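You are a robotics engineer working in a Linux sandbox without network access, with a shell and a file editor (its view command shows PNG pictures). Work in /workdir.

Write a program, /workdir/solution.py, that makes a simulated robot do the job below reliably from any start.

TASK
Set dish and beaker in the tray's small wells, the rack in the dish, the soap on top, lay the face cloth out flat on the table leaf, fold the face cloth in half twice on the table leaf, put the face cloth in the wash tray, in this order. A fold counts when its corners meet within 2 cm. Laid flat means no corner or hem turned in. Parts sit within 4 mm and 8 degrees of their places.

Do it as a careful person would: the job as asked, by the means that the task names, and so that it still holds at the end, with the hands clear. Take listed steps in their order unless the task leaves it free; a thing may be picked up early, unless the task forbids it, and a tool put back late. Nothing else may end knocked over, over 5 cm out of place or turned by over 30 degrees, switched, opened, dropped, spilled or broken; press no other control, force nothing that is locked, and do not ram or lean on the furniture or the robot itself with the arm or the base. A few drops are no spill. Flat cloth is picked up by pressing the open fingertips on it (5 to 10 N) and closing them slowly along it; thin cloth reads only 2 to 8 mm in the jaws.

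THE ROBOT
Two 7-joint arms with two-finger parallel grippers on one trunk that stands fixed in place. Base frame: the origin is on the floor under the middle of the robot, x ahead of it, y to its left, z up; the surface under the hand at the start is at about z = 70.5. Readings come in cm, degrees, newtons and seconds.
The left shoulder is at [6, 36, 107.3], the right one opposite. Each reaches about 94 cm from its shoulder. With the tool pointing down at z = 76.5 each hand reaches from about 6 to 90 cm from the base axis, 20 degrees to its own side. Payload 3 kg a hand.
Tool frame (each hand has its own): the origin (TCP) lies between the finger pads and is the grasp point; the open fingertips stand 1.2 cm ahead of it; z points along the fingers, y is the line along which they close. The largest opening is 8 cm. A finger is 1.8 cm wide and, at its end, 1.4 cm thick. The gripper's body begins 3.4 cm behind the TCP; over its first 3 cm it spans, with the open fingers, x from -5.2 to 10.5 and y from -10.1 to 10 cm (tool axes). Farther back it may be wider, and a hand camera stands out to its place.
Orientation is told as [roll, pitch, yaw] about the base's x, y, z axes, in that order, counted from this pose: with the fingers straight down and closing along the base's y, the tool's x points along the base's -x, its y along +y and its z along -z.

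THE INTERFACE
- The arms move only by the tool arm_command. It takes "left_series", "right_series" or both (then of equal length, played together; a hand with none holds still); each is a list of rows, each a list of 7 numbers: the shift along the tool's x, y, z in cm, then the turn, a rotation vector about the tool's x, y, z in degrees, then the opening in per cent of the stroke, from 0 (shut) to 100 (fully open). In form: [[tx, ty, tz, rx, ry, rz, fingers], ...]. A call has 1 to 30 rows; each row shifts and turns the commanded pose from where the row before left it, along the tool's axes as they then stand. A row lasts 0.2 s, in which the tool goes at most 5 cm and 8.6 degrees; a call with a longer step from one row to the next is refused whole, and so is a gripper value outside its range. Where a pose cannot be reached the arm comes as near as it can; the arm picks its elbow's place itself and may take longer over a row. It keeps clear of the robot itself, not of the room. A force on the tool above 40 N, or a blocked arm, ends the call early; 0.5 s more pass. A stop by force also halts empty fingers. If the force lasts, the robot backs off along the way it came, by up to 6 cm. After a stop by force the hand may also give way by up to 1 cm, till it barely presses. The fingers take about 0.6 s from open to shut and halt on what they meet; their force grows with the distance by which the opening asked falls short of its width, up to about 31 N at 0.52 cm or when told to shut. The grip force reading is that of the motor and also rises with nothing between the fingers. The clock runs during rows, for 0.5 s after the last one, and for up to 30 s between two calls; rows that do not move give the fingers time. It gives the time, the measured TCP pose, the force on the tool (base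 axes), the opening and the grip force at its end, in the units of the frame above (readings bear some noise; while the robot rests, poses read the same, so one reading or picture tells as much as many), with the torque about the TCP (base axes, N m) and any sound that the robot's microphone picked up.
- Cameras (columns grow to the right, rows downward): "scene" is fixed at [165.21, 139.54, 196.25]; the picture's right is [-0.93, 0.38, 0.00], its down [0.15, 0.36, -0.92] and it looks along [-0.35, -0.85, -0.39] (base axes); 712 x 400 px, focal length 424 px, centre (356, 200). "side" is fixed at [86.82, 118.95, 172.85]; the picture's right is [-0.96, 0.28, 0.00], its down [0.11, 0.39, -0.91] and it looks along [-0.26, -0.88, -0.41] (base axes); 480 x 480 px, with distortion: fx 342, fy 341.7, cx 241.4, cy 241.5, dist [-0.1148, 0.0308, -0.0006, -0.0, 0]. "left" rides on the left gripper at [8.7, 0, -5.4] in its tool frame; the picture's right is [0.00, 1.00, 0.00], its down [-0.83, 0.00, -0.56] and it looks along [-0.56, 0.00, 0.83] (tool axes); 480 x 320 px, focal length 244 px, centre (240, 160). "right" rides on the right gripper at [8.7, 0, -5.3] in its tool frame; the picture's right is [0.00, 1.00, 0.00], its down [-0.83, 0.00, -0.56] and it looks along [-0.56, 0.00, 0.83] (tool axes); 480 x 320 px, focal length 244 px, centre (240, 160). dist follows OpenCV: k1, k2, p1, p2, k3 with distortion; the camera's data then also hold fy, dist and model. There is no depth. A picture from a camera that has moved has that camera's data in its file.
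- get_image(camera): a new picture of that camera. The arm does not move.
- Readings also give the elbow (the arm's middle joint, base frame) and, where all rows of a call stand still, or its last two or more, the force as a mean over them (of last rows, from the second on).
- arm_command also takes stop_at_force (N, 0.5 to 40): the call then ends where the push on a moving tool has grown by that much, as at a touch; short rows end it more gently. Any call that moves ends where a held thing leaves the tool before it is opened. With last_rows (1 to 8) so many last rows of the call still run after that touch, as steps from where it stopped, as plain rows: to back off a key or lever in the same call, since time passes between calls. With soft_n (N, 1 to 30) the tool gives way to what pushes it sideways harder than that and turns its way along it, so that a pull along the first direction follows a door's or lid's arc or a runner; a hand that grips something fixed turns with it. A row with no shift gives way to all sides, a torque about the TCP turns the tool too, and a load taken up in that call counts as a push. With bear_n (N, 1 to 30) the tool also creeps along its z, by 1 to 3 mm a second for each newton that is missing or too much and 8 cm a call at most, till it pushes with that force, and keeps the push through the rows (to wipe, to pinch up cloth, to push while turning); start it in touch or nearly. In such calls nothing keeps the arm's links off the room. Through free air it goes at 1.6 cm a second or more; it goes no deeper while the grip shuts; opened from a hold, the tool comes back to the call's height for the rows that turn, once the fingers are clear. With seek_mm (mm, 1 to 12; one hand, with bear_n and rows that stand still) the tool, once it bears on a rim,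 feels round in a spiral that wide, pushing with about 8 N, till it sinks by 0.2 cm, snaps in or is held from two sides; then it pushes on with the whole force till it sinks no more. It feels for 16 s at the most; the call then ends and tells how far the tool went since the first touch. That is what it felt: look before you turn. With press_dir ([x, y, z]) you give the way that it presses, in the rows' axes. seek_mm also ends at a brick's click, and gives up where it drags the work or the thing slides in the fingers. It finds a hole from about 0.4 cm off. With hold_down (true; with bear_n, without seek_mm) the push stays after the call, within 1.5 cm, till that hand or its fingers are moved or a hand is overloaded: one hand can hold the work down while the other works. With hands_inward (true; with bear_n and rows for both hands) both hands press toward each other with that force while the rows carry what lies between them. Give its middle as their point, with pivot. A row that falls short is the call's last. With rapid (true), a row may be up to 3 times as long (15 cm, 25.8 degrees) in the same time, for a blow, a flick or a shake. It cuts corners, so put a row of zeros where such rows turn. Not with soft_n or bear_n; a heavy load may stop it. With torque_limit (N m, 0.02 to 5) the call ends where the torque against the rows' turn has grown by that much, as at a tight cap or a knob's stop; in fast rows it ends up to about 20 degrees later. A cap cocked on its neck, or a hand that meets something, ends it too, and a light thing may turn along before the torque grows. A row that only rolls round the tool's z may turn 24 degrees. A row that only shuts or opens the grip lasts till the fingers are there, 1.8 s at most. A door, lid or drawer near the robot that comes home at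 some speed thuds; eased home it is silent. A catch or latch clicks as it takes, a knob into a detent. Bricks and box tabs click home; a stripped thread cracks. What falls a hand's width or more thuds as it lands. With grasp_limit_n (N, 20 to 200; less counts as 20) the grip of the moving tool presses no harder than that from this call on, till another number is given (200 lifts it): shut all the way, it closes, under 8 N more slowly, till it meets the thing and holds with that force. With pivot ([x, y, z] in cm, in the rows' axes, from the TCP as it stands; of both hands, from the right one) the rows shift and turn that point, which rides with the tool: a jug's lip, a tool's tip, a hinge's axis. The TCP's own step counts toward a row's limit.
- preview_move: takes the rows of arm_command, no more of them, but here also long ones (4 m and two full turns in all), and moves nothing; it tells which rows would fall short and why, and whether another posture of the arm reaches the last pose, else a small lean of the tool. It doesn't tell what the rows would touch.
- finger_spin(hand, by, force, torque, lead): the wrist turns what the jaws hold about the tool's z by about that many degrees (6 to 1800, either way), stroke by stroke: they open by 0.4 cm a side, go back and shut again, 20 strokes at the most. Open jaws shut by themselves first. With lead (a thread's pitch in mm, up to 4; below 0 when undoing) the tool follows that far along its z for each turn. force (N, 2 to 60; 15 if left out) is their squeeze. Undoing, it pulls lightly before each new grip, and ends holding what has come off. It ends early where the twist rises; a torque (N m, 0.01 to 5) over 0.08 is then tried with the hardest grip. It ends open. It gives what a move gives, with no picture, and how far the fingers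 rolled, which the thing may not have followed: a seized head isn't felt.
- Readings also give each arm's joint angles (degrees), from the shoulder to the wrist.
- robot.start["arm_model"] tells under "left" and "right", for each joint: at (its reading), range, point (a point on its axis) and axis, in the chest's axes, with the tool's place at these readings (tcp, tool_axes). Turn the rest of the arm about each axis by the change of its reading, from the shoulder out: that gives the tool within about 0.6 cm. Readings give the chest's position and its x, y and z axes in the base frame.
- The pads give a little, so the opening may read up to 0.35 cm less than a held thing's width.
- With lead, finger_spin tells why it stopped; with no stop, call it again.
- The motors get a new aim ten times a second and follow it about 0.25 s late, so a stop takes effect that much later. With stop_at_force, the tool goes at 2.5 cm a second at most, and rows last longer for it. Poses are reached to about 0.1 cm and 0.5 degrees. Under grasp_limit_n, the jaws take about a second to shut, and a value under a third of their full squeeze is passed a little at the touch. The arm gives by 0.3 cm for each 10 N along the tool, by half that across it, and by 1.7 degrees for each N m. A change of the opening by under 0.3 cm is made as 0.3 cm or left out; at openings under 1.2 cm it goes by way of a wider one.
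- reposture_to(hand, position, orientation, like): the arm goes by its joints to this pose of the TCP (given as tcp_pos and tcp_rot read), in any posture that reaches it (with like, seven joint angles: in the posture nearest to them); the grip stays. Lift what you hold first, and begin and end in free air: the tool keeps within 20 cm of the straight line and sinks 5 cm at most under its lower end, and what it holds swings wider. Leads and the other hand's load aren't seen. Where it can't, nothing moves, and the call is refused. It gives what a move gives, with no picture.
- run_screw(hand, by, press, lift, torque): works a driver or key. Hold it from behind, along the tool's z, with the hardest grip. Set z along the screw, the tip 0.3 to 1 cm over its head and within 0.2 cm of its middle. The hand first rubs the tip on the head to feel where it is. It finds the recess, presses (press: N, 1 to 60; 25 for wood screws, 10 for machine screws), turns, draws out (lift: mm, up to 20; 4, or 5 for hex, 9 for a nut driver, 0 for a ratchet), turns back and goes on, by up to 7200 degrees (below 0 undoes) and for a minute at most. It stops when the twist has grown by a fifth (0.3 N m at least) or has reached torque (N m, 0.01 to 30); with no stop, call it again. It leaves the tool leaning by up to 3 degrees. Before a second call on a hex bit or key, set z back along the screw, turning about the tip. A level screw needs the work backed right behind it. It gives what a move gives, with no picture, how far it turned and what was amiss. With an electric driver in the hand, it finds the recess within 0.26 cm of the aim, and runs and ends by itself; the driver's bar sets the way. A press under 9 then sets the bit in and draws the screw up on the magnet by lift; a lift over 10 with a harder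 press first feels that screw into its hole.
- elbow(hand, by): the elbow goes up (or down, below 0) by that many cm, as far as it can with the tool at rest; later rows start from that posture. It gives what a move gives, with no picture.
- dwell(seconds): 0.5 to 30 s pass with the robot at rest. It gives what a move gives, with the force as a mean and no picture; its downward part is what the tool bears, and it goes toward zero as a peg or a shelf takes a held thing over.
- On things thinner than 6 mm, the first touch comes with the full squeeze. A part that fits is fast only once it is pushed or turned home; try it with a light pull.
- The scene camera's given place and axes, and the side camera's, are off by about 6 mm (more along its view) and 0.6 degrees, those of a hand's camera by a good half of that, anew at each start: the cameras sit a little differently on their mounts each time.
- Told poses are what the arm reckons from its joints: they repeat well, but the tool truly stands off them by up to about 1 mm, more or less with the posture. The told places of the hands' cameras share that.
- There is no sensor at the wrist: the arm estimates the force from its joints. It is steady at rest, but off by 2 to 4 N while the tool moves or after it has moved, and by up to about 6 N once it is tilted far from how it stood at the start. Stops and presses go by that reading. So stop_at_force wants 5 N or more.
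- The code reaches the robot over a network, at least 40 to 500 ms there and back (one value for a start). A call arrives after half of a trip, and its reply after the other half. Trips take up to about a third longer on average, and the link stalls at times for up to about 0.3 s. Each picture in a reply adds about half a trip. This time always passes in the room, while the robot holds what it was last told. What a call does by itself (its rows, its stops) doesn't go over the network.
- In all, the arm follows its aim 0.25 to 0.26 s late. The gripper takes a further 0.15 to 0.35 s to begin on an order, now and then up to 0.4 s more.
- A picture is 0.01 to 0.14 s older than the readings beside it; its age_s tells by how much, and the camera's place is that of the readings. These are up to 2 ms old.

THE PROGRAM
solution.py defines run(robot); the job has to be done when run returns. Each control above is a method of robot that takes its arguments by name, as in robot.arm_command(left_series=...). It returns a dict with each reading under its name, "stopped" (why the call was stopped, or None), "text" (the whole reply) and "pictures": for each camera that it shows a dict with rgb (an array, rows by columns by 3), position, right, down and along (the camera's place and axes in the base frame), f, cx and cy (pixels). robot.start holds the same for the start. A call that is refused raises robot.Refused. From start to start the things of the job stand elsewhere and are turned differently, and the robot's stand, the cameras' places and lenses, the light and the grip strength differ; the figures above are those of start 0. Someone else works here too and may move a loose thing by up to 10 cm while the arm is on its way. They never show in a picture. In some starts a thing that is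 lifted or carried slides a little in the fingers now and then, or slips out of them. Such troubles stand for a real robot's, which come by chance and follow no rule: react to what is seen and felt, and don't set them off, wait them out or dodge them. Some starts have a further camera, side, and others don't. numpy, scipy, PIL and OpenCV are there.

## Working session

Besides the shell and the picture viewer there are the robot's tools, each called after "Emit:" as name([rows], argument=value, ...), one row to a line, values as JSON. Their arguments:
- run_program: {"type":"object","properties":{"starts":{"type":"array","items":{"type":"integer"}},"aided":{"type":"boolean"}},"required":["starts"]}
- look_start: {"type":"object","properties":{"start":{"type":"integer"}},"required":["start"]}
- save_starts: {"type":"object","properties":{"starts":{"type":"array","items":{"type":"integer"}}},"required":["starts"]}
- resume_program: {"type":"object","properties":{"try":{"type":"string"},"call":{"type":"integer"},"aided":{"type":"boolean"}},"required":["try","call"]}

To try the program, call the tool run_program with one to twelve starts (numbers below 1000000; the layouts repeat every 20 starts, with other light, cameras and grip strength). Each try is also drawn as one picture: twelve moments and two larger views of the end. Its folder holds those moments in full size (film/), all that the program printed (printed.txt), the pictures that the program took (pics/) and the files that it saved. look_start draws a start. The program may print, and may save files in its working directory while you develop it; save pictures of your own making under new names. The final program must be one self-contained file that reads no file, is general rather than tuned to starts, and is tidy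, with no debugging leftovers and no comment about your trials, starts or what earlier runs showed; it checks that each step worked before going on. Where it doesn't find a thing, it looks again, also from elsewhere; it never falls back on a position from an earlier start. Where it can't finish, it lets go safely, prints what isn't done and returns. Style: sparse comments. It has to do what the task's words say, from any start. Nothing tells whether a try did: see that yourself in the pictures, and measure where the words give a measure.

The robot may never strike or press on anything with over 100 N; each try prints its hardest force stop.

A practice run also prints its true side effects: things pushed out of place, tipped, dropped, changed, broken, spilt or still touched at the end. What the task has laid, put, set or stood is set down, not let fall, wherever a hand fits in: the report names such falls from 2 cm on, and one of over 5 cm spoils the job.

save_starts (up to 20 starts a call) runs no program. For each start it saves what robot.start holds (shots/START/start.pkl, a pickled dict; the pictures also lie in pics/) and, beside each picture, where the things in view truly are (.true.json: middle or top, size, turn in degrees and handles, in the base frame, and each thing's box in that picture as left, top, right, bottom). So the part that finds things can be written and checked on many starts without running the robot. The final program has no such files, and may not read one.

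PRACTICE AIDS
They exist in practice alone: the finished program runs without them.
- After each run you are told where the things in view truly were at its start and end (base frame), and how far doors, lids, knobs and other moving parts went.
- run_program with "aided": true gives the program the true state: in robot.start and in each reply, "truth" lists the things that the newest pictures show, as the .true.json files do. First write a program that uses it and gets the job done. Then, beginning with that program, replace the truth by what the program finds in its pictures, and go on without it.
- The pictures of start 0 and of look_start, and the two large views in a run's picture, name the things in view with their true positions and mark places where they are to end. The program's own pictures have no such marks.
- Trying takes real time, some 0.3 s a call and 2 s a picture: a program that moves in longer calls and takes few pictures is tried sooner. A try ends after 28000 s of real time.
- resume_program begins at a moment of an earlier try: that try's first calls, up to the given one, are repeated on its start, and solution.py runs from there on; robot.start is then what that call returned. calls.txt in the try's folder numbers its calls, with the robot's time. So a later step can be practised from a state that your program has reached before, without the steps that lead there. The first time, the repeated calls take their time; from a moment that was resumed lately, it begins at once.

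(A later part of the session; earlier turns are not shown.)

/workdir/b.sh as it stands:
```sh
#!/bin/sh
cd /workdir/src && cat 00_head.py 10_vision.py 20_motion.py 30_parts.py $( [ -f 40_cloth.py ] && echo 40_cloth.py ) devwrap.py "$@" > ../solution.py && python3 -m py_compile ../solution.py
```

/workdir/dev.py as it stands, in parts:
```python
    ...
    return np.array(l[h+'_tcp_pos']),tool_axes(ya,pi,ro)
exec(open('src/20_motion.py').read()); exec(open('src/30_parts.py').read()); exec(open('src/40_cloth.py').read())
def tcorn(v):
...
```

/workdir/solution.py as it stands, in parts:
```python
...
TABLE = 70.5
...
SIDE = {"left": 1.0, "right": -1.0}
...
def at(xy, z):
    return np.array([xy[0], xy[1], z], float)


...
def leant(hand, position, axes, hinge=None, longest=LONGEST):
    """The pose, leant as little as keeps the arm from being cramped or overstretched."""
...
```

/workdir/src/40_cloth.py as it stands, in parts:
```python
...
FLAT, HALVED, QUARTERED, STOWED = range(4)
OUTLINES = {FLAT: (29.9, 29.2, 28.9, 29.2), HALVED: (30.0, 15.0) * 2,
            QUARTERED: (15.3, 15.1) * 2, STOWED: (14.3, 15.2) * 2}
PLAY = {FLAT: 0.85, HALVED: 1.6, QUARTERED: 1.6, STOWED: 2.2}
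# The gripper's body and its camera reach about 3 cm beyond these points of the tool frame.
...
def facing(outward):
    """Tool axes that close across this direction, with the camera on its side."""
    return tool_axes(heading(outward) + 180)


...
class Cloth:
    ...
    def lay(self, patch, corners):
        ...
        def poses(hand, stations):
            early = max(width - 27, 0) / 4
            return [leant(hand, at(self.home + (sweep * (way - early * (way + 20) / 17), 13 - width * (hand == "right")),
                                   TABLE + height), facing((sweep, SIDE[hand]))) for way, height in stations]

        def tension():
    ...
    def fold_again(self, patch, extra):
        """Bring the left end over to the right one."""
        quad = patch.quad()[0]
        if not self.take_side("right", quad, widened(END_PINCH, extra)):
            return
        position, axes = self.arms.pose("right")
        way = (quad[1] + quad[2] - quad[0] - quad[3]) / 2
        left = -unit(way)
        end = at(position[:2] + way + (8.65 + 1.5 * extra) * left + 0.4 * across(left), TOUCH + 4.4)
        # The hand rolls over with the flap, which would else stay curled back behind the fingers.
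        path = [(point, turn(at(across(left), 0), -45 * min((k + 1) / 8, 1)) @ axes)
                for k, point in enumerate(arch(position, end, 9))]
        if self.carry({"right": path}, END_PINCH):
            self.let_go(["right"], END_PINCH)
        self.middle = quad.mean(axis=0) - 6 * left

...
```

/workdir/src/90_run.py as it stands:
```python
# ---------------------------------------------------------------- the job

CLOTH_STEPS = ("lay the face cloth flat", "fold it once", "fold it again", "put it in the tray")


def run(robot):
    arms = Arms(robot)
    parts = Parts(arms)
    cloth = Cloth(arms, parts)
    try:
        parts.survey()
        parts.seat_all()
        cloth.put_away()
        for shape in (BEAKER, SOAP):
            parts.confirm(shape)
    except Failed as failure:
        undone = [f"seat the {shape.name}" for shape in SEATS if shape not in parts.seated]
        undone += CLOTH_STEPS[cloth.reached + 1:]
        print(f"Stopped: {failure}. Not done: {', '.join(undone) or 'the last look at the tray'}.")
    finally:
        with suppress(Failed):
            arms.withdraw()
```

```bash
cd /workdir; python3 - <<'E'
p='src/40_cloth.py'; s=open(p).read()
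s=s.replace("QUARTERED: (15.3, 15.1) * 2, STOWED","QUARTERED: (15.1, 15.1, 14.8, 15.1), STOWED")
s=s.replace("HALVED: 1.6, QUARTERED: 1.6, STOWED: 2.2}","HALVED: 1.6, QUARTERED: 1.25, STOWED: 2.2}")
s=s.replace("(8.65 + 1.5 * extra)","(8.75 + 1.5 * extra)")
open(p,'w').write(s)
E
cat mock.py | head -60; cat > f.sh <<'E'
#!/bin/sh
cd /workdir/src && cat 00_head.py 10_vision.py 20_motion.py 30_parts.py 40_cloth.py 90_run.py > ../solution.py && python3 -m py_compile ../solution.py
E
chmod +x f.sh
```

```text
"""offline smoke test of the cloth code: kinematic robot, flat green polygon"""
from dev import *
import sys
class Fake:
    class Refused(Exception): pass
    def __init__(s,poly,rng,flaky=0):
        s.poly=np.array(poly,float); s.rng=rng; s.flaky=flaky; s.layers=1; s.worst=[99,0]; s.t=0
        s.p={h:parked(h)[0].copy() for h in HANDS}; s.a={h:tool_axes() for h in HANDS}; s.g={h:8. for h in HANDS}; s.start=s.state()
    def state(s,stopped=None):
        d={'stopped':stopped,'text':'','clock':s.t}; sep=dist(s.p['left'],s.p['right'])
        for h in HANDS:
            d[h+'_tcp_pos']=s.p[h].tolist(); d[h+'_tcp_rot']=Rotation.from_matrix(s.a[h]@np.diag([-1.,1,-1])).as_euler('xyz',degrees=True).tolist()
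            d[h+'_force']=[0,-SIDE[h]*3*max(sep-25,0)*(s.g[h]<1),0]; d[h+'_finger_gap']=s.g[h]; d[h+'_joint angles']=[0]*7
        return d
    def arm_command(s,left_series=None,right_series=None,**o):
        for h,rows in(('left',left_series),('right',right_series)):
            assert rows is None or 1<=len(rows)<=30
            for r in rows or []:
                assert np.linalg.norm(r[:3])<=5 and np.linalg.norm(r[3:6])<=8.6 and 0<=r[6]<=100,r
                s.p[h]=s.p[h]+s.a[h]@r[:3]; s.a[h]=s.a[h]@Rotation.from_rotvec(r[3:6],degrees=True).as_matrix()
                s.g[h]=max(r[6]*.08,.45*s.layers); st=stretch(h,s.p[h],s.a[h]); s.worst=[min(s.worst[0],st),max(s.worst[1],st)]
                if st>70.5 or st<21.5: s.bad=getattr(s,'bad',set())|{(sys._getframe(3).f_code.co_name,sys._getframe(4).f_code.co_name,h,int(st))}
        s.t+=.2*len(left_series or right_series)+.7
        return s.state('stop' if s.rng.random()<s.flaky else None)
    def reposture_to(s,hand,position,orientation,like=None):
        s.p[hand]=np.array(position); s.a[hand]=tool_axes(*orientation[::-1]); return s.state()
    def get_image(s,camera):
        a=s.a[camera]; pos=s.p[camera]+a@CAMERA_AT; R,D,A=a@[0,1,0],a@CAMERA_DOWN,a@CAMERA_ALONG
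        v,u=np.indices((320,480)); ray=((u-239.5)/244)[...,None]*R+((v-159.5)/244)[...,None]*D+A
        t=(TABLE+.3+(s.layers-1)*.2-pos[2])/np.minimum(ray[...,2],-1e-3); xy=pos[:2]+t[...,None]*ray[...,:2]
        m=cv2.fillPoly(np.zeros((1400,2000),np.uint8),[np.round((s.poly[:,::-1]+(100,0))*10).astype(np.int32)],1)
        g=cv2.remap(m,((xy[...,1]+100)*10).astype(np.float32),(xy[...,0]*10).astype(np.float32),cv2.INTER_NEAREST)>0
        rgb=np.where(g[...,None],[55,105,70],[120,120,120])+s.rng.normal(0,2,(320,480,3))
        return {'pictures':{camera:dict(rgb=rgb.astype(np.uint8),position=pos,right=R,down=D,along=A,f=244,cx=240,cy=160)}}
def rect(c,w,l): return [np.array(c)+d for d in((-w/2,l/2),(-w/2,-l/2),(w/2,-l/2),(w/2,l/2))]
def trial(X,Y,flaky=0,seed=0,folded=None):
    m=np.array([X-10,Y-27]); blob=m+np.array([(-4,11),(-8,8),(-7,0),(-6,-6),(3,-14),(9,-5),(8,4),(3,9)])
    rb=Fake(blob,np.random.default_rng(seed),flaky); ar=Arms(rb); pa=Parts(ar); pa.poses[TRAY]=Pose((X-1,Y,TABLE),0.); pa.leaf_x=X; pa.find_tray=lambda:None; pa.follow_tray=lambda:None; cl=Cloth(ar,pa); acts=[]
    if folded is not None: rb.poly=np.array(rect(cl.home+folded,15,15))
    def hook(name,after):
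        f=getattr(cl,name)
        def g(*a,**k):
            r=f(*a,**k); acts.append(name)
            if r is not False: rb.poly,rb.layers=after(); rb.poly=np.array(rb.poly)
            return r
        setattr(cl,name,g)
    hook('shake_out',lambda:(cl.home+blob-m-(2,6),1)); hook('pull',lambda:(rb.poly+(1,0),1)); hook('lay',lambda:(rect(cl.home,29.2,29.3),1)); hook('fold_once',lambda:(rect(cl.home-(7.5,0),14.9,29.9),2))
    hook('fold_again',lambda:(rect(cl.home-(7.5,7.5),15.2,15.4),4)); hook('stow',lambda:(rect(cl.well,15.3,14.8),4))
    try: cl.put_away()
    except Failed as e: acts.append(str(e))
    try:
        rb.poly=np.array(rect(cl.home-(7.5,7.5),13,13.5)); cl.middle=cl.home; cl.brush(cl.overview(4)); pa.sits=lambda s:True; pa.confirm(BEAKER); pa.confirm(SOAP); ar.opening['left']=0; ar.withdraw()
    except Failed as e: acts.append(str(e))
    print(X,Y,' '.join(a[:6] for a in acts),np.round(rb.worst,1),int(rb.t),sorted({b[:3] for b in getattr(rb,'bad',[])}))
if __name__=='__main__':
    for X,Y in((45.5,16.5),(45.5,36.5),(60.5,36.5),(65.5,31.5),(60.5,21.5)): trial(X,Y)
    for k in range(2): trial(55.5,26.5,.05,k)
    for X,Y in((45.5,16.5),(45.5,36.5),(65.5,31.5)):
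        for f in((-7.5,-7.5),(-4,28)): trial(X,Y,folded=f)
```

```bash
cd /workdir; ./b.sh 90_run.py clog.py w1.py; timeout 280 python3 mock.py 2>&1 | tail -8; timeout 250 python3 mock2.py 2>&1 | tail -8; ./f.sh; python3 -m pyflakes solution.py 2>&1 | head; wc solution.py; awk 'length>120' solution.py | wc -l
```

```text
55.5 26.5 pull lay fold_o fold_a stow [30.3 69. ] 208 []
55.5 26.5 pull lay fold_o fold_a stow [30.3 69. ] 200 []
45.5 16.5 shake_ pull lay fold_o fold_a stow [23.3 68.1] 230 []
45.5 16.5 shake_ pull lay fold_o fold_a stow [23.3 68.1] 231 []
45.5 36.5 shake_ pull lay fold_o fold_a stow [25.4 64. ] 227 []
45.5 36.5 shake_ pull lay fold_o fold_a stow [25.4 64. ] 228 []
65.5 31.5 shake_ pull lay fold_o fold_a stow [31.7 71.1] 228 [('travel', 'reach', 'left')]
65.5 31.5 shake_ pull lay fold_o fold_a stow [31.7 71.1] 228 [('travel', 'reach', 'left')]
0 0.15 the beaker could not be seated 1275 {'put_down': 10, 'find': 45, 'free_spot': 17, 'get_past_beaker': 8}
1 0.15 ok 531 {'put_down': 4, 'find': 14, 'free_spot': 5, 'get_past_beaker': 1}
2 0.15 the beaker could not be seated 825 {'free_spot': 12, 'put_down': 7, 'find': 29, 'get_past_beaker': 5}
3 0.15 the rack could not be seated 647 {'find': 22, 'get_past_beaker': 4, 'free_spot': 7, 'put_down': 8}
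4 0.15 the beaker could not be seated 855 {'find': 29, 'free_spot': 12, 'get_past_beaker': 4, 'put_down': 11}
5 0.15 ok 508 {'put_down': 5, 'find': 14, 'free_spot': 4, 'get_past_beaker': 1}
6 0.15 the rack could not be seated 845 {'put_down': 12, 'find': 22, 'free_spot': 15, 'get_past_beaker': 7}
7 0.15 ok 195 {'free_spot': 1, 'put_down': 1, 'find': 3}
python3.13: No module named pyflakes
 1622  9573 78421 solution.py
1
```

```bash
cd /workdir; awk 'length>120{print FILENAME": "FNR": "$0}' src/[0-49]0_*.py; python3 - <<'E'
import ast,re
s=open('solution.py').read(); t=ast.parse(s)
names=set()
for n in ast.walk(t):
    if isinstance(n,(ast.FunctionDef,ast.ClassDef)): names.add(n.name)
for n in t.body:
    if isinstance(n,ast.Assign):
        for x in ast.walk(n.targets[0]):
            if isinstance(x,ast.Name): names.add(x.id)
    if isinstance(n,(ast.Import,ast.ImportFrom)):
        for a in n.names: names.add(a.asname or a.name)
print([n for n in names if len(re.findall(r'\b'+n+r'\b',s))<2])
E
```

```text
src/40_cloth.py: 432:             return [leant(hand, at(self.home + (sweep * (way - early * (way + 20) / 17), 13 - width * (hand == "right")),
[]
```

```bash
cd /workdir; python3 - <<'E'
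p='src/40_cloth.py'; s=open(p).read()
old='''            early = max(width - 27, 0) / 4
            return [leant(hand, at(self.home + (sweep * (way - early * (way + 20) / 17), 13 - width * (hand == "right")),
                                   TABLE + height), facing((sweep, SIDE[hand]))) for way, height in stations]
'''
new='''            early, aside = max(width - 27, 0) / 4, 13 - width * (hand == "right")
            return [leant(hand, at(self.home + (sweep * (way - early * (way + 20) / 17), aside), TABLE + height),
                          facing((sweep, SIDE[hand]))) for way, height in stations]
'''
assert old in s
open(p,'w').write(s.replace(old,new))
E
./b.sh 90_run.py clog.py w1.py; timeout 280 python3 mock.py 2>&1 | head -3; ./f.sh; cp solution.py src/sol_048.txt
```

```text
45.5 16.5 pull lay fold_o fold_a stow [23.4 65.7] 194 []
45.5 36.5 pull lay fold_o fold_a stow [23.4 64. ] 194 []
60.5 36.5 pull lay fold_o fold_a stow [31.7 69.7] 195 []
```

Emit:
run_program(starts=[100,101,102,103,104,105,106,107,108,109,110,111], aided=false)

```text
start 100: the program ran to its end; ended at 477 s after 224 calls; force stops 0; side effects: none; picture: runs/048_start100/film.png
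truly, at the start (base frame, cm): soap dish middle [74.4, 4.2, 71.7], turned -24.0 degrees; soap rack middle [69.2, -13.2, 71.3], turned 6.0 degrees; bar of soap middle [65.1, 5.9, 71.6], turned -90.0 degrees; beaker middle [71.6, 15.9, 74.5], turned -96.0 degrees; face cloth middle [51.2, 6.8, 72.8], its own corners [[47.7, 18.6, 70.8], [44.6, 8.2, 70.8], [53.2, -6.9, 70.8], [50.4, 17.5, 72.0]], 26% lying open; table leaf top [60.5, -14.5, 70.5], turned -90.0 degrees; wash tray top [55.5, 31.5, 71.1], turned -90.0 degrees; wash tray middle [59.5, 31.5, 71.5], turned -90.0 degrees
truly, at the end (base frame, cm): soap dish middle [69.9, 35.5, 72.3], turned -90.0 degrees; soap rack middle [69.9, 35.6, 73.1], turned 90.0 degrees; bar of soap middle [69.9, 35.6, 75.0], turned -90.0 degrees; beaker middle [69.9, 25.7, 75.1], turned -90.0 degrees; face cloth middle [55.8, 31.8, 72.4], its own corners [[49.4, 24.1, 72.4], [48.6, 25.4, 73.4], [48.4, 24.5, 71.4], [49.0, 24.5, 72.0]], 26% lying open; table leaf top [60.5, -14.5, 70.5], turned -90.0 degrees; wash tray top [55.5, 31.5, 71.1], turned -90.0 degrees; wash tray middle [59.5, 31.5, 71.5], turned -90.0 degrees

start 101: the program ran to its end; ended at 1343 s after 653 calls; force stops 10, the hardest at 57 N; side effects: none; picture: runs/048_start101/film.png
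truly, at the start (base frame, cm): soap dish middle [74.8, 7.8, 71.7], turned -85.0 degrees; soap rack middle [68.0, -8.8, 71.3], turned -35.0 degrees; bar of soap middle [65.7, 5.4, 71.6], turned -103.0 degrees; beaker middle [61.9, 15.4, 74.5], turned -91.0 degrees; face cloth middle [50.7, 6.1, 72.3], its own corners [[44.6, 18.2, 70.8], [43.3, 6.9, 70.9], [57.2, -8.0, 70.8], [52.3, 18.9, 72.1]], 39% lying open; table leaf top [60.5, -14.5, 70.5], turned -90.0 degrees; wash tray top [55.5, 31.5, 71.1], turned -90.0 degrees; wash tray middle [59.5, 31.5, 71.5], turned -90.0 degrees; cotton wipe middle [89.0, -18.3, 70.7], its own corners [[84.9, -23.3, 70.6], [91.4, -23.9, 70.8], [93.1, -13.2, 70.6], [86.5, -12.6, 70.7]], 100% lying open; cotton wipe middle [92.6, -30.3, 72.6], its own corners [[93.1, -34.5, 72.4], [96.3, -28.8, 72.4], [96.4, -28.5, 72.6], [93.2, -34.3, 72.7]], 57% lying open; cotton wipe middle [92.2, -30.1, 72.1], its own corners [[91.7, -25.9, 72.1], [88.5, -31.6, 72.0], [88.5, -31.9, 72.2], [91.6, -26.1, 72.4]], 57% lying open; cotton wipe middle [92.5, -30.4, 71.5], its own corners [[93.1, -34.6, 71.4], [96.3, -28.8, 71.3], [96.3, -28.6, 71.6], [93.2, -34.4, 71.6]], 57% lying open; cotton wipe middle [92.2, -30.2, 71.0], its own corners [[91.7, -26.0, 70.9], [88.5, -31.8, 70.8], [88.4, -32.0, 71.1], [91.6, -26.2, 71.1]], 57% lying open; small drawer middle [94.2, -31.2, 71.9], turned -119.0 degrees; cotton wipe middle [91.9, -39.8, 73.1], its own corners [[91.9, -44.0, 72.9], [95.7, -38.7, 72.9], [95.9, -38.5, 73.2], [92.1, -43.8, 73.2]], 57% lying open; cotton wipe middle [91.6, -39.6, 72.6], its own corners [[91.6, -35.4, 72.6], [87.8, -40.7, 72.4], [87.6, -41.0, 72.7], [91.5, -35.6, 72.9]], 58% lying open
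truly, at the end (base frame, cm): soap dish middle [69.9, 35.5, 72.3], turned -90.0 degrees; soap rack middle [70.0, 35.4, 73.1], turned -90.0 degrees; bar of soap middle [70.0, 35.5, 75.0], turned -90.0 degrees; beaker middle [70.0, 25.8, 75.1], turned -86.0 degrees; face cloth middle [55.6, 31.8, 72.4], its own corners [[48.4, 24.5, 72.1], [48.7, 24.1, 72.6], [48.8, 25.3, 73.5], [48.5, 24.6, 71.5]], 25% lying open; table leaf top [60.5, -14.5, 70.5], turned -90.0 degrees; wash tray top [55.6, 31.5, 71.1], turned -90.0 degrees; wash tray middle [59.6, 31.5, 71.5], turned -90.0 degrees

start 102: the program ran to its end; ended at 408 s after 231 calls; force stops 0; side effects: none; picture: runs/048_start102/film.png
truly, at the start (base frame, cm): soap dish middle [59.2, 11.6, 71.7], turned -177.0 degrees; soap rack middle [65.2, -0.9, 71.3], turned 53.0 degrees; bar of soap middle [52.8, -4.4, 71.6], turned 167.0 degrees; beaker middle [55.5, 19.1, 74.5], turned -93.0 degrees; face cloth middle [42.6, 9.3, 72.4], its own corners [[39.5, 19.5, 70.8], [34.9, 9.6, 70.8], [44.5, -4.8, 70.8], [45.0, 20.6, 72.5]], 34% lying open; table leaf top [50.5, -9.5, 70.5], turned -90.0 degrees; wash tray top [45.5, 36.5, 71.1], turned -90.0 degrees; wash tray middle [49.5, 36.5, 71.5], turned -90.0 degrees; cotton wipe middle [79.0, -13.3, 70.7], its own corners [[74.9, -18.3, 70.6], [81.4, -18.9, 70.8], [83.1, -8.2, 70.6], [76.5, -7.6, 70.7]], 100% lying open; cotton wipe middle [82.6, -25.3, 72.6], its own corners [[83.1, -29.5, 72.4], [86.3, -23.8, 72.4], [86.4, -23.5, 72.6], [83.2, -29.3, 72.7]], 57% lying open; cotton wipe middle [82.2, -25.1, 72.1], its own corners [[81.7, -20.9, 72.1], [78.5, -26.6, 72.0], [78.5, -26.9, 72.2], [81.6, -21.1, 72.4]], 57% lying open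; cotton wipe middle [82.5, -25.4, 71.5], its own corners [[83.1, -29.6, 71.4], [86.3, -23.8, 71.3], [86.3, -23.6, 71.6], [83.2, -29.4, 71.6]], 57% lying open; cotton wipe middle [82.2, -25.2, 71.0], its own corners [[81.7, -21.0, 70.9], [78.5, -26.8, 70.8], [78.4, -27.0, 71.1], [81.6, -21.2, 71.1]], 57% lying open; cotton wipe middle [81.9, -34.8, 73.1], its own corners [[81.9, -39.0, 72.9], [85.7, -33.7, 72.9], [85.9, -33.5, 73.2], [82.1, -38.8, 73.2]], 57% lying open; small drawer middle [84.2, -26.2, 71.9], turned -119.0 degrees; cotton wipe middle [81.6, -34.6, 72.6], its own corners [[81.6, -30.4, 72.6], [77.8, -35.7, 72.4], [77.6, -36.0, 72.7], [81.5, -30.6, 72.9]], 58% lying open
truly, at the end (base frame, cm): soap dish middle [59.9, 40.5, 72.3], turned -90.0 degrees; soap rack middle [59.9, 40.4, 73.1], turned 89.0 degrees; bar of soap middle [60.0, 40.5, 75.0], turned 90.0 degrees; beaker middle [60.0, 30.8, 75.1], turned -100.0 degrees; face cloth middle [45.6, 37.3, 72.4], its own corners [[38.6, 30.1, 73.6], [39.2, 30.2, 71.4], [39.1, 30.3, 71.9], [39.1, 28.6, 72.4]], 26% lying open; table leaf top [50.5, -9.5, 70.5], turned -90.0 degrees; wash tray top [45.6, 36.5, 71.1], turned -90.0 degrees; wash tray middle [49.6, 36.5, 71.5], turned -90.0 degrees

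start 103: the program ran to its end; ended at 443 s after 241 calls; force stops 0; side effects: none; picture: runs/048_start103/film.png
truly, at the start (base frame, cm): soap dish middle [73.6, 12.7, 71.7], turned -96.0 degrees; soap rack middle [72.3, -0.4, 71.3], turned 49.0 degrees; bar of soap middle [62.0, -13.4, 71.6], turned -15.0 degrees; beaker middle [62.5, 16.0, 74.5], turned -84.0 degrees; face cloth middle [50.9, 0.8, 72.8], its own corners [[46.2, 12.4, 70.8], [44.0, 1.2, 71.0], [53.9, -13.6, 70.8], [46.4, 9.8, 74.9]], 26% lying open; table leaf top [60.5, -14.5, 70.5], turned -90.0 degrees; wash tray top [55.5, 31.5, 71.1], turned -90.0 degrees; wash tray middle [59.5, 31.5, 71.5], turned -90.0 degrees; cotton wipe middle [89.0, -18.3, 70.7], its own corners [[84.9, -23.3, 70.6], [91.4, -24.0, 70.8], [93.0, -13.3, 70.6], [86.5, -12.6, 70.7]], 100% lying open
truly, at the end (base frame, cm): soap dish middle [69.9, 35.4, 72.3], turned -90.0 degrees; soap rack middle [70.0, 35.4, 73.1], turned 90.0 degrees; bar of soap middle [69.9, 35.6, 75.0], turned -90.0 degrees; beaker middle [69.9, 25.7, 75.1], turned -84.0 degrees; face cloth middle [55.2, 31.8, 72.4], its own corners [[48.1, 25.4, 73.9], [47.9, 25.0, 71.4], [48.0, 24.6, 72.1], [48.0, 24.3, 72.7]], 25% lying open; table leaf top [60.5, -14.5, 70.5], turned -90.0 degrees; wash tray top [55.5, 31.5, 71.1], turned -90.0 degrees; wash tray middle [59.5, 31.5, 71.5], turned -90.0 degrees

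start 104: the program ran to its end; ended at 470 s after 266 calls; force stops 1, the hardest at 40 N; side effects: none; picture: runs/048_start104/film.png
truly, at the start (base frame, cm): soap dish middle [69.0, -5.7, 71.7], turned -103.0 degrees; soap rack middle [66.1, -28.9, 71.3], turned 17.0 degrees; bar of soap middle [60.0, -15.1, 71.6], turned -104.0 degrees; beaker middle [56.9, 0.9, 74.5], turned -102.0 degrees; face cloth middle [45.9, -8.1, 72.9], its own corners [[41.3, 4.1, 70.8], [39.1, -6.8, 70.8], [49.2, -21.7, 70.8], [44.8, 1.6, 75.7]], 27% lying open; table leaf top [55.5, -29.5, 70.5], turned -90.0 degrees; wash tray top [50.5, 16.5, 71.1], turned -90.0 degrees; wash tray middle [54.5, 16.5, 71.5], turned -90.0 degrees
truly, at the end (base frame, cm): soap dish middle [64.9, 20.5, 72.3], turned -90.0 degrees; soap rack middle [64.9, 20.5, 73.1], turned -90.0 degrees; bar of soap middle [64.9, 20.5, 75.0], turned -90.0 degrees; beaker middle [64.9, 10.7, 75.1], turned -107.0 degrees; face cloth middle [50.3, 16.7, 72.4], its own corners [[43.1, 10.5, 73.8], [43.1, 9.9, 71.4], [43.2, 9.6, 72.0], [43.0, 9.2, 72.6]], 25% lying open; table leaf top [55.5, -29.5, 70.5], turned -90.0 degrees; wash tray top [50.5, 16.5, 71.1], turned -90.0 degrees

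start 105: the program ran to its end; ended at 461 s after 228 calls; force stops 0; side effects: none; picture: runs/048_start105/film.png
truly, at the start (base frame, cm): soap dish middle [69.0, 9.4, 71.7], turned -94.0 degrees; soap rack middle [67.4, -9.7, 71.3], turned -87.0 degrees; bar of soap middle [59.8, -10.7, 71.6], turned -98.0 degrees; beaker middle [60.5, 9.2, 74.5], turned -98.0 degrees; face cloth middle [47.4, -3.1, 72.5], its own corners [[42.3, 8.6, 70.8], [39.1, -3.6, 71.0], [51.5, -17.1, 70.8], [49.4, 6.2, 71.6]], 34% lying open; table leaf top [55.5, -19.5, 70.5], turned -90.0 degrees; wash tray top [50.5, 26.5, 71.1], turned -90.0 degrees; wash tray middle [54.5, 26.5, 71.5], turned -90.0 degrees; cotton wipe middle [84.0, -23.3, 70.7], its own corners [[79.9, -28.3, 70.6], [86.4, -29.0, 70.8], [88.0, -18.3, 70.6], [81.5, -17.6, 70.7]], 100% lying open; cotton wipe middle [87.6, -35.3, 72.6], its own corners [[88.0, -39.6, 72.4], [91.3, -33.8, 72.4], [91.4, -33.5, 72.6], [88.2, -39.3, 72.7]], 57% lying open; cotton wipe middle [87.2, -35.1, 72.1], its own corners [[86.7, -30.9, 72.1], [83.5, -36.7, 72.0], [83.4, -36.9, 72.2], [86.6, -31.1, 72.4]], 57% lying open
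truly, at the end (base frame, cm): soap dish middle [64.9, 30.5, 72.3], turned -90.0 degrees; soap rack middle [65.0, 30.4, 73.1], turned 90.0 degrees; bar of soap middle [65.1, 30.6, 75.0], turned -90.0 degrees; beaker middle [64.9, 20.7, 75.1], turned -101.0 degrees; face cloth middle [50.4, 26.9, 72.4], its own corners [[43.5, 20.3, 73.9], [43.1, 20.0, 71.4], [43.4, 19.4, 72.1], [43.4, 19.1, 72.7]], 26% lying open; table leaf top [55.5, -19.5, 70.5], turned -90.0 degrees; wash tray top [50.5, 26.5, 71.1], turned -90.0 degrees; wash tray middle [54.5, 26.5, 71.5], turned -90.0 degrees

start 106: the program ran to its end; ended at 352 s after 211 calls; force stops 0; side effects: none; picture: runs/048_start106/film.png
truly, at the start (base frame, cm): soap dish middle [73.8, 13.3, 71.7], turned 90.0 degrees; soap rack middle [63.4, -8.8, 71.3], turned 149.0 degrees; bar of soap middle [65.9, 11.4, 71.6], turned -69.0 degrees; beaker middle [60.2, 21.6, 74.5], turned -88.0 degrees; face cloth middle [52.6, 9.3, 72.4], its own corners [[49.5, 19.5, 70.8], [44.9, 9.6, 70.8], [54.5, -4.8, 70.8], [55.0, 20.6, 72.5]], 34% lying open; table leaf top [60.5, -9.5, 70.5], turned -90.0 degrees; wash tray top [55.5, 36.5, 71.1], turned -90.0 degrees; wash tray middle [59.5, 36.5, 71.5], turned -90.0 degrees
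truly, at the end (base frame, cm): soap dish middle [69.9, 40.4, 72.3], turned 90.0 degrees; soap rack middle [69.9, 40.4, 73.1], turned 90.0 degrees; bar of soap middle [70.0, 40.5, 75.0], turned -90.0 degrees; beaker middle [69.8, 30.7, 75.1], turned -86.0 degrees; face cloth middle [55.7, 37.1, 72.4], its own corners [[48.6, 30.1, 73.7], [49.6, 30.0, 71.4], [48.9, 30.5, 71.9], [48.7, 28.8, 72.3]], 26% lying open; table leaf top [60.5, -9.5, 70.5], turned -90.0 degrees; wash tray top [55.5, 36.5, 71.1], turned -90.0 degrees; wash tray middle [59.5, 36.5, 71.5], turned -90.0 degrees

start 107: the program ran to its end; ended at 354 s after 216 calls; force stops 0; side effects: none; picture: runs/048_start107/film.png
truly, at the start (base frame, cm): soap dish middle [74.1, 12.9, 71.7], turned -83.0 degrees; soap rack middle [68.9, -9.9, 71.3], turned 80.0 degrees; bar of soap middle [66.0, 1.8, 71.6], turned -69.0 degrees; beaker middle [64.3, 11.8, 74.5], turned -82.0 degrees; face cloth middle [52.6, 4.3, 72.4], its own corners [[49.5, 14.5, 70.8], [44.9, 4.6, 70.8], [54.5, -9.8, 70.8], [55.0, 15.6, 72.5]], 34% lying open; table leaf top [60.5, -14.5, 70.5], turned -90.0 degrees; wash tray top [55.5, 31.5, 71.1], turned -90.0 degrees; wash tray middle [59.5, 31.5, 71.5], turned -90.0 degrees; cotton wipe middle [89.0, -18.3, 70.7], its own corners [[84.9, -23.3, 70.6], [91.4, -24.0, 70.8], [93.0, -13.3, 70.6], [86.5, -12.6, 70.7]], 100% lying open; cotton wipe middle [92.6, -30.3, 72.6], its own corners [[93.1, -34.6, 72.4], [96.3, -28.8, 72.4], [96.4, -28.5, 72.6], [93.2, -34.3, 72.7]], 57% lying open; cotton wipe middle [92.2, -30.1, 72.1], its own corners [[91.7, -25.9, 72.1], [88.5, -31.7, 72.0], [88.4, -31.9, 72.2], [91.6, -26.1, 72.4]], 57% lying open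; cotton wipe middle [92.5, -30.4, 71.5], its own corners [[93.1, -34.6, 71.4], [96.2, -28.8, 71.3], [96.3, -28.6, 71.6], [93.2, -34.4, 71.6]], 57% lying open; cotton wipe middle [92.2, -30.2, 71.0], its own corners [[91.7, -26.0, 70.9], [88.5, -31.8, 70.8], [88.4, -32.0, 71.1], [91.6, -26.2, 71.1]], 57% lying open
truly, at the end (base frame, cm): soap dish middle [70.0, 35.7, 72.3], turned -90.0 degrees; soap rack middle [70.0, 35.6, 73.1], turned 90.0 degrees; bar of soap middle [70.1, 35.7, 75.0], turned -90.0 degrees; beaker middle [70.0, 25.9, 75.1], turned -83.0 degrees; face cloth middle [55.4, 31.7, 72.4], its own corners [[48.6, 25.2, 73.8], [48.6, 24.6, 71.4], [48.5, 24.5, 72.0], [48.5, 23.9, 72.6]], 25% lying open; table leaf top [60.5, -14.5, 70.5], turned -90.0 degrees; wash tray top [55.6, 31.6, 71.1], turned -90.0 degrees; wash tray middle [59.6, 31.6, 71.5], turned -90.0 degrees

start 108: the program ran to its end; ended at 434 s after 232 calls; force stops 0; side effects: none; picture: runs/048_start108/film.png
truly, at the start (base frame, cm): soap dish middle [72.7, -0.2, 71.7], turned -91.0 degrees; soap rack middle [71.3, -20.7, 71.3], turned 31.0 degrees; bar of soap middle [64.5, -8.9, 71.6], turned -95.0 degrees; beaker middle [64.8, 5.9, 74.5], turned -94.0 degrees; face cloth middle [49.4, -3.6, 72.9], its own corners [[46.4, 7.7, 70.8], [42.6, -2.7, 71.0], [52.3, -17.3, 70.8], [44.3, 3.3, 74.5]], 25% lying open; table leaf top [60.5, -24.5, 70.5], turned -90.0 degrees; wash tray top [55.5, 21.5, 71.1], turned -90.0 degrees; wash tray middle [59.5, 21.5, 71.5], turned -90.0 degrees; cotton wipe middle [89.0, -28.3, 70.7], its own corners [[84.9, -33.3, 70.6], [91.4, -33.9, 70.8], [93.1, -23.2, 70.6], [86.5, -22.6, 70.7]], 100% lying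 open; cotton wipe middle [92.6, -40.3, 72.6], its own corners [[93.1, -44.5, 72.4], [96.3, -38.8, 72.4], [96.4, -38.5, 72.6], [93.2, -44.3, 72.7]], 57% lying open
truly, at the end (base frame, cm): soap dish middle [69.9, 25.5, 72.3], turned -90.0 degrees; soap rack middle [69.9, 25.5, 73.1], turned 90.0 degrees; bar of soap middle [69.8, 25.6, 75.0], turned -89.0 degrees; beaker middle [69.8, 15.8, 75.1], turned -94.0 degrees; face cloth middle [55.7, 21.7, 72.4], its own corners [[49.3, 14.0, 72.5], [48.5, 15.1, 73.5], [48.3, 14.4, 71.4], [49.0, 14.3, 72.0]], 26% lying open; table leaf top [60.5, -24.5, 70.5], turned -90.0 degrees; wash tray top [55.5, 21.5, 71.1], turned -90.0 degrees

start 109: the program ran to its end; ended at 384 s after 199 calls; force stops 0; side effects: none; picture: runs/048_start109/film.png
truly, at the start (base frame, cm): soap dish middle [74.5, 3.1, 71.7], turned -87.0 degrees; soap rack middle [71.1, -10.2, 71.3], turned -92.0 degrees; bar of soap middle [64.7, -27.7, 71.6], turned 164.0 degrees; beaker middle [65.5, -0.6, 74.5], turned -108.0 degrees; face cloth middle [52.0, -9.5, 72.3], its own corners [[46.8, 2.7, 70.8], [44.0, -9.1, 70.9], [53.6, -23.3, 70.8], [56.1, 2.4, 70.9]], 36% lying open; table leaf top [60.5, -24.5, 70.5], turned -90.0 degrees; wash tray top [55.5, 21.5, 71.1], turned -90.0 degrees; wash tray middle [59.5, 21.5, 71.5], turned -90.0 degrees
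truly, at the end (base frame, cm): soap dish middle [69.9, 25.5, 72.3], turned -90.0 degrees; soap rack middle [70.0, 25.6, 73.1], turned 90.0 degrees; bar of soap middle [69.9, 25.6, 75.0], turned -91.0 degrees; beaker middle [70.0, 15.8, 75.1], turned -113.0 degrees; face cloth middle [55.4, 21.6, 72.4], its own corners [[48.3, 15.5, 73.7], [48.9, 14.2, 71.4], [48.3, 14.5, 72.0], [48.2, 14.2, 72.6]], 26% lying open; table leaf top [60.5, -24.5, 70.5], turned -90.0 degrees; wash tray top [55.6, 21.5, 71.1], turned -90.0 degrees

start 110: the program ran to its end; ended at 498 s after 259 calls; force stops 0; side effects: none; picture: runs/048_start110/film.png
truly, at the start (base frame, cm): soap dish middle [59.3, 7.7, 71.7], turned -97.0 degrees; soap rack middle [50.9, 6.6, 71.3], turned -71.0 degrees; bar of soap middle [50.3, -4.7, 71.6], turned -112.0 degrees; beaker middle [48.8, -14.1, 74.5], turned 90.0 degrees; face cloth middle [36.6, 1.0, 72.6], its own corners [[31.8, 13.5, 70.8], [29.0, 1.4, 71.0], [37.9, -11.0, 70.8], [36.8, 12.7, 72.7]], 32% lying open; table leaf top [45.5, -19.5, 70.5], turned -90.0 degrees; wash tray top [40.5, 26.5, 71.1], turned -90.0 degrees; wash tray middle [44.5, 26.5, 71.5], turned -90.0 degrees; cotton wipe middle [74.0, -23.3, 70.7], its own corners [[69.9, -28.3, 70.6], [76.4, -29.0, 70.8], [78.0, -18.3, 70.6], [71.5, -17.6, 70.7]], 100% lying open; cotton wipe middle [77.6, -35.3, 72.6], its own corners [[78.0, -39.6, 72.4], [81.3, -33.8, 72.4], [81.4, -33.5, 72.6], [78.2, -39.3, 72.7]], 57% lying open; cotton wipe middle [77.2, -35.1, 72.1], its own corners [[76.7, -30.9, 72.1], [73.5, -36.7, 72.0], [73.4, -36.9, 72.2], [76.6, -31.1, 72.4]], 57% lying open; cotton wipe middle [77.5, -35.4, 71.5], its own corners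 [[78.1, -39.6, 71.4], [81.2, -33.8, 71.3], [81.3, -33.6, 71.6], [78.2, -39.4, 71.6]], 57% lying open; cotton wipe middle [77.2, -35.2, 71.0], its own corners [[76.7, -31.0, 70.9], [73.5, -36.8, 70.8], [73.4, -37.0, 71.1], [76.6, -31.2, 71.1]], 57% lying open; small drawer middle [79.2, -36.2, 71.9], turned -119.0 degrees; cotton wipe middle [82.4, -38.1, 73.2], its own corners [[83.0, -42.3, 73.4], [86.1, -36.5, 73.0], [86.2, -36.2, 73.3], [83.1, -42.1, 73.6]], 58% lying open; cotton wipe middle [82.1, -37.9, 72.6], its own corners [[81.6, -33.7, 72.4], [78.4, -39.5, 72.4], [78.3, -39.7, 72.7], [81.5, -33.9, 72.6]], 57% lying open
truly, at the end (base frame, cm): soap dish middle [54.8, 30.6, 72.3], turned -90.0 degrees; soap rack middle [54.8, 30.5, 73.1], turned -89.0 degrees; bar of soap middle [54.9, 30.8, 75.0], turned -90.0 degrees; beaker middle [54.9, 20.8, 75.1], turned 96.0 degrees; face cloth middle [40.5, 27.1, 72.4], its own corners [[33.4, 20.7, 73.5], [33.4, 19.6, 72.6], [33.4, 19.9, 71.9], [33.2, 20.1, 71.4]], 25% lying open; table leaf top [45.5, -19.5, 70.5], turned -90.0 degrees; wash tray top [40.5, 26.5, 71.1], turned -90.0 degrees; wash tray middle [44.5, 26.5, 71.5], turned -90.0 degrees; cotton wipe middle [72.0, -52.5, 73.1], its own corners [[71.8, -56.7, 72.9], [75.9, -51.5, 72.9], [76.0, -51.3, 73.4], [72.0, -56.5, 73.2]], 58% lying open; cotton wipe middle [71.7, -52.3, 72.6], its own corners [[71.8, -48.1, 72.5], [67.7, -53.2, 72.5], [67.6, -53.5, 72.8], [71.7, -48.3, 72.8]], 58% lying open; cotton wipe middle [72.0, -52.5, 72.0], its own corners [[71.8, -56.8, 71.8], [75.9, -51.6, 71.8], [76.0, -51.4, 72.1], [72.0, -56.5, 72.1]], 58% lying open; cotton wipe middle [71.6, -52.4, 71.5], its own corners [[71.7, -48.2, 71.4], [67.7, -53.4,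 71.3], [67.5, -53.6, 71.6], [71.5, -48.4, 71.7]], 58% lying open; cotton wipe middle [71.9, -52.6, 71.0], its own corners [[71.8, -56.8, 70.8], [75.8, -51.6, 70.8], [76.0, -51.4, 71.1], [71.9, -56.6, 71.1]], 58% lying open; small drawer middle [73.4, -53.7, 71.9], turned -128.0 degrees

start 111: the program ran to its end; ended at 459 s after 221 calls; force stops 0; side effects: none; picture: runs/048_start111/film.png
truly, at the start (base frame, cm): soap dish middle [64.5, -1.3, 71.7], turned -90.0 degrees; soap rack middle [60.9, -14.7, 71.3], turned 82.0 degrees; bar of soap middle [53.6, -23.8, 71.6], turned 100.0 degrees; beaker middle [57.1, -5.5, 74.5], turned 86.0 degrees; face cloth middle [42.6, -10.7, 72.4], its own corners [[39.5, -0.5, 70.8], [34.9, -10.4, 70.8], [44.5, -24.8, 70.8], [45.0, 0.6, 72.5]], 34% lying open; table leaf top [50.5, -29.5, 70.5], turned -90.0 degrees; wash tray top [45.5, 16.5, 71.1], turned -90.0 degrees; wash tray middle [49.5, 16.5, 71.5], turned -90.0 degrees; cotton wipe middle [79.0, -33.3, 70.7], its own corners [[74.9, -38.3, 70.6], [81.4, -39.0, 70.8], [83.0, -28.3, 70.6], [76.5, -27.6, 70.7]], 100% lying open; cotton wipe middle [82.6, -45.3, 72.6], its own corners [[83.0, -49.6, 72.4], [86.3, -43.8, 72.4], [86.4, -43.5, 72.6], [83.2, -49.3, 72.7]], 57% lying open; cotton wipe middle [82.2, -45.1, 72.1], its own corners [[81.7, -40.9, 72.1], [78.5, -46.7, 72.0], [78.4, -46.9, 72.2], [81.6, -41.1, 72.4]], 57% lying open; cotton wipe middle [82.5, -45.4, 71.5], its own corners [[83.1, -49.6, 71.4], [86.2, -43.8, 71.3], [86.3, -43.6, 71.6], [83.2, -49.4, 71.6]], 57% lying open; cotton wipe middle [82.2, -45.2, 71.0], its own corners [[81.7, -41.0, 70.9], [78.5, -46.8, 70.8], [78.4, -47.0, 71.1], [81.6, -41.2, 71.1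]], 57% lying open; cotton wipe middle [81.9, -54.8, 73.1], its own corners [[81.9, -59.1, 72.9], [85.7, -53.7, 72.9], [85.9, -53.5, 73.2], [82.1, -58.9, 73.2]], 57% lying open; cotton wipe middle [81.6, -54.6, 72.6], its own corners [[81.6, -50.4, 72.6], [77.7, -55.7, 72.4], [77.6, -56.0, 72.7], [81.5, -50.6, 72.9]], 58% lying open; cotton wipe middle [81.9, -54.9, 72.0], its own corners [[81.9, -59.1, 71.8], [85.8, -53.8, 71.8], [85.9, -53.6, 72.1], [82.0, -58.9, 72.1]], 57% lying open
truly, at the end (base frame, cm): soap dish middle [60.0, 20.5, 72.3], turned -90.0 degrees; soap rack middle [60.0, 20.5, 73.1], turned 90.0 degrees; bar of soap middle [60.1, 20.6, 75.0], turned -90.0 degrees; beaker middle [59.9, 10.8, 75.1], turned 80.0 degrees; face cloth middle [45.5, 16.6, 72.4], its own corners [[39.2, 9.8, 73.7], [38.7, 9.3, 71.4], [38.6, 9.3, 72.0], [38.9, 8.9, 72.6]], 25% lying open; table leaf top [50.5, -29.5, 70.5], turned -90.0 degrees; wash tray top [45.5, 16.5, 71.1], turned -90.0 degrees
```

```bash
cd /workdir; python3 - <<'E'
import numpy as np
C={100:[[49.4,24.1],[48.6,25.4],[48.4,24.5],[49.0,24.5]],101:[[48.4,24.5],[48.7,24.1],[48.8,25.3],[48.5,24.6]],102:[[38.6,30.1],[39.2,30.2],[39.1,30.3],[39.1,28.6]],103:[[48.1,25.4],[47.9,25.0],[48,24.6],[48,24.3]],104:[[43.1,10.5],[43.1,9.9],[43.2,9.6],[43,9.2]],105:[[43.5,20.3],[43.1,20],[43.4,19.4],[43.4,19.1]],106:[[48.6,30.1],[49.6,30],[48.9,30.5],[48.7,28.8]],107:[[48.6,25.2],[48.6,24.6],[48.5,24.5],[48.5,23.9]],108:[[49.3,14],[48.5,15.1],[48.3,14.4],[49,14.3]],109:[[48.3,15.5],[48.9,14.2],[48.3,14.5],[48.2,14.2]],110:[[33.4,20.7],[33.4,19.6],[33.4,19.9],[33.2,20.1]],111:[[39.2,9.8],[38.7,9.3],[38.6,9.3],[38.9,8.9]]}
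for k,c in C.items():
    c=np.array(c); print(k,np.linalg.norm(c[:,None]-c,axis=2).max().round(2))
E
ls runs/048_start101 runs/048_start101/film | head -40; cat runs/048_start10[14]/printed.txt; head -5 runs/048_start101/calls.txt | cut -c1-300; grep -n -i "stop" runs/048_start101/calls.txt | grep -v "stop_at_force" | cut -c1-260 | head -30
```

```text
100 1.53
101 1.2
102 1.7
103 1.1
104 1.3
105 1.2
106 1.71
107 1.3
108 1.36
109 1.43
110 1.1
111 0.95
runs/048_start101:
calls.txt
film
film.png
pics
printed.txt
solution.py

runs/048_start101/film:
00_0s.png
01_42s.png
02_90s.png
03_130s.png
04_211s.png
05_301s.png
06_470s.png
07_651s.png
08_802s.png
09_942s.png
10_1159s.png
11_1343s.png
1 3.0 s arm_command
2 3.1 s get_image
3 5.3 s arm_command
4 5.5 s get_image
5 9.0 s arm_command
```

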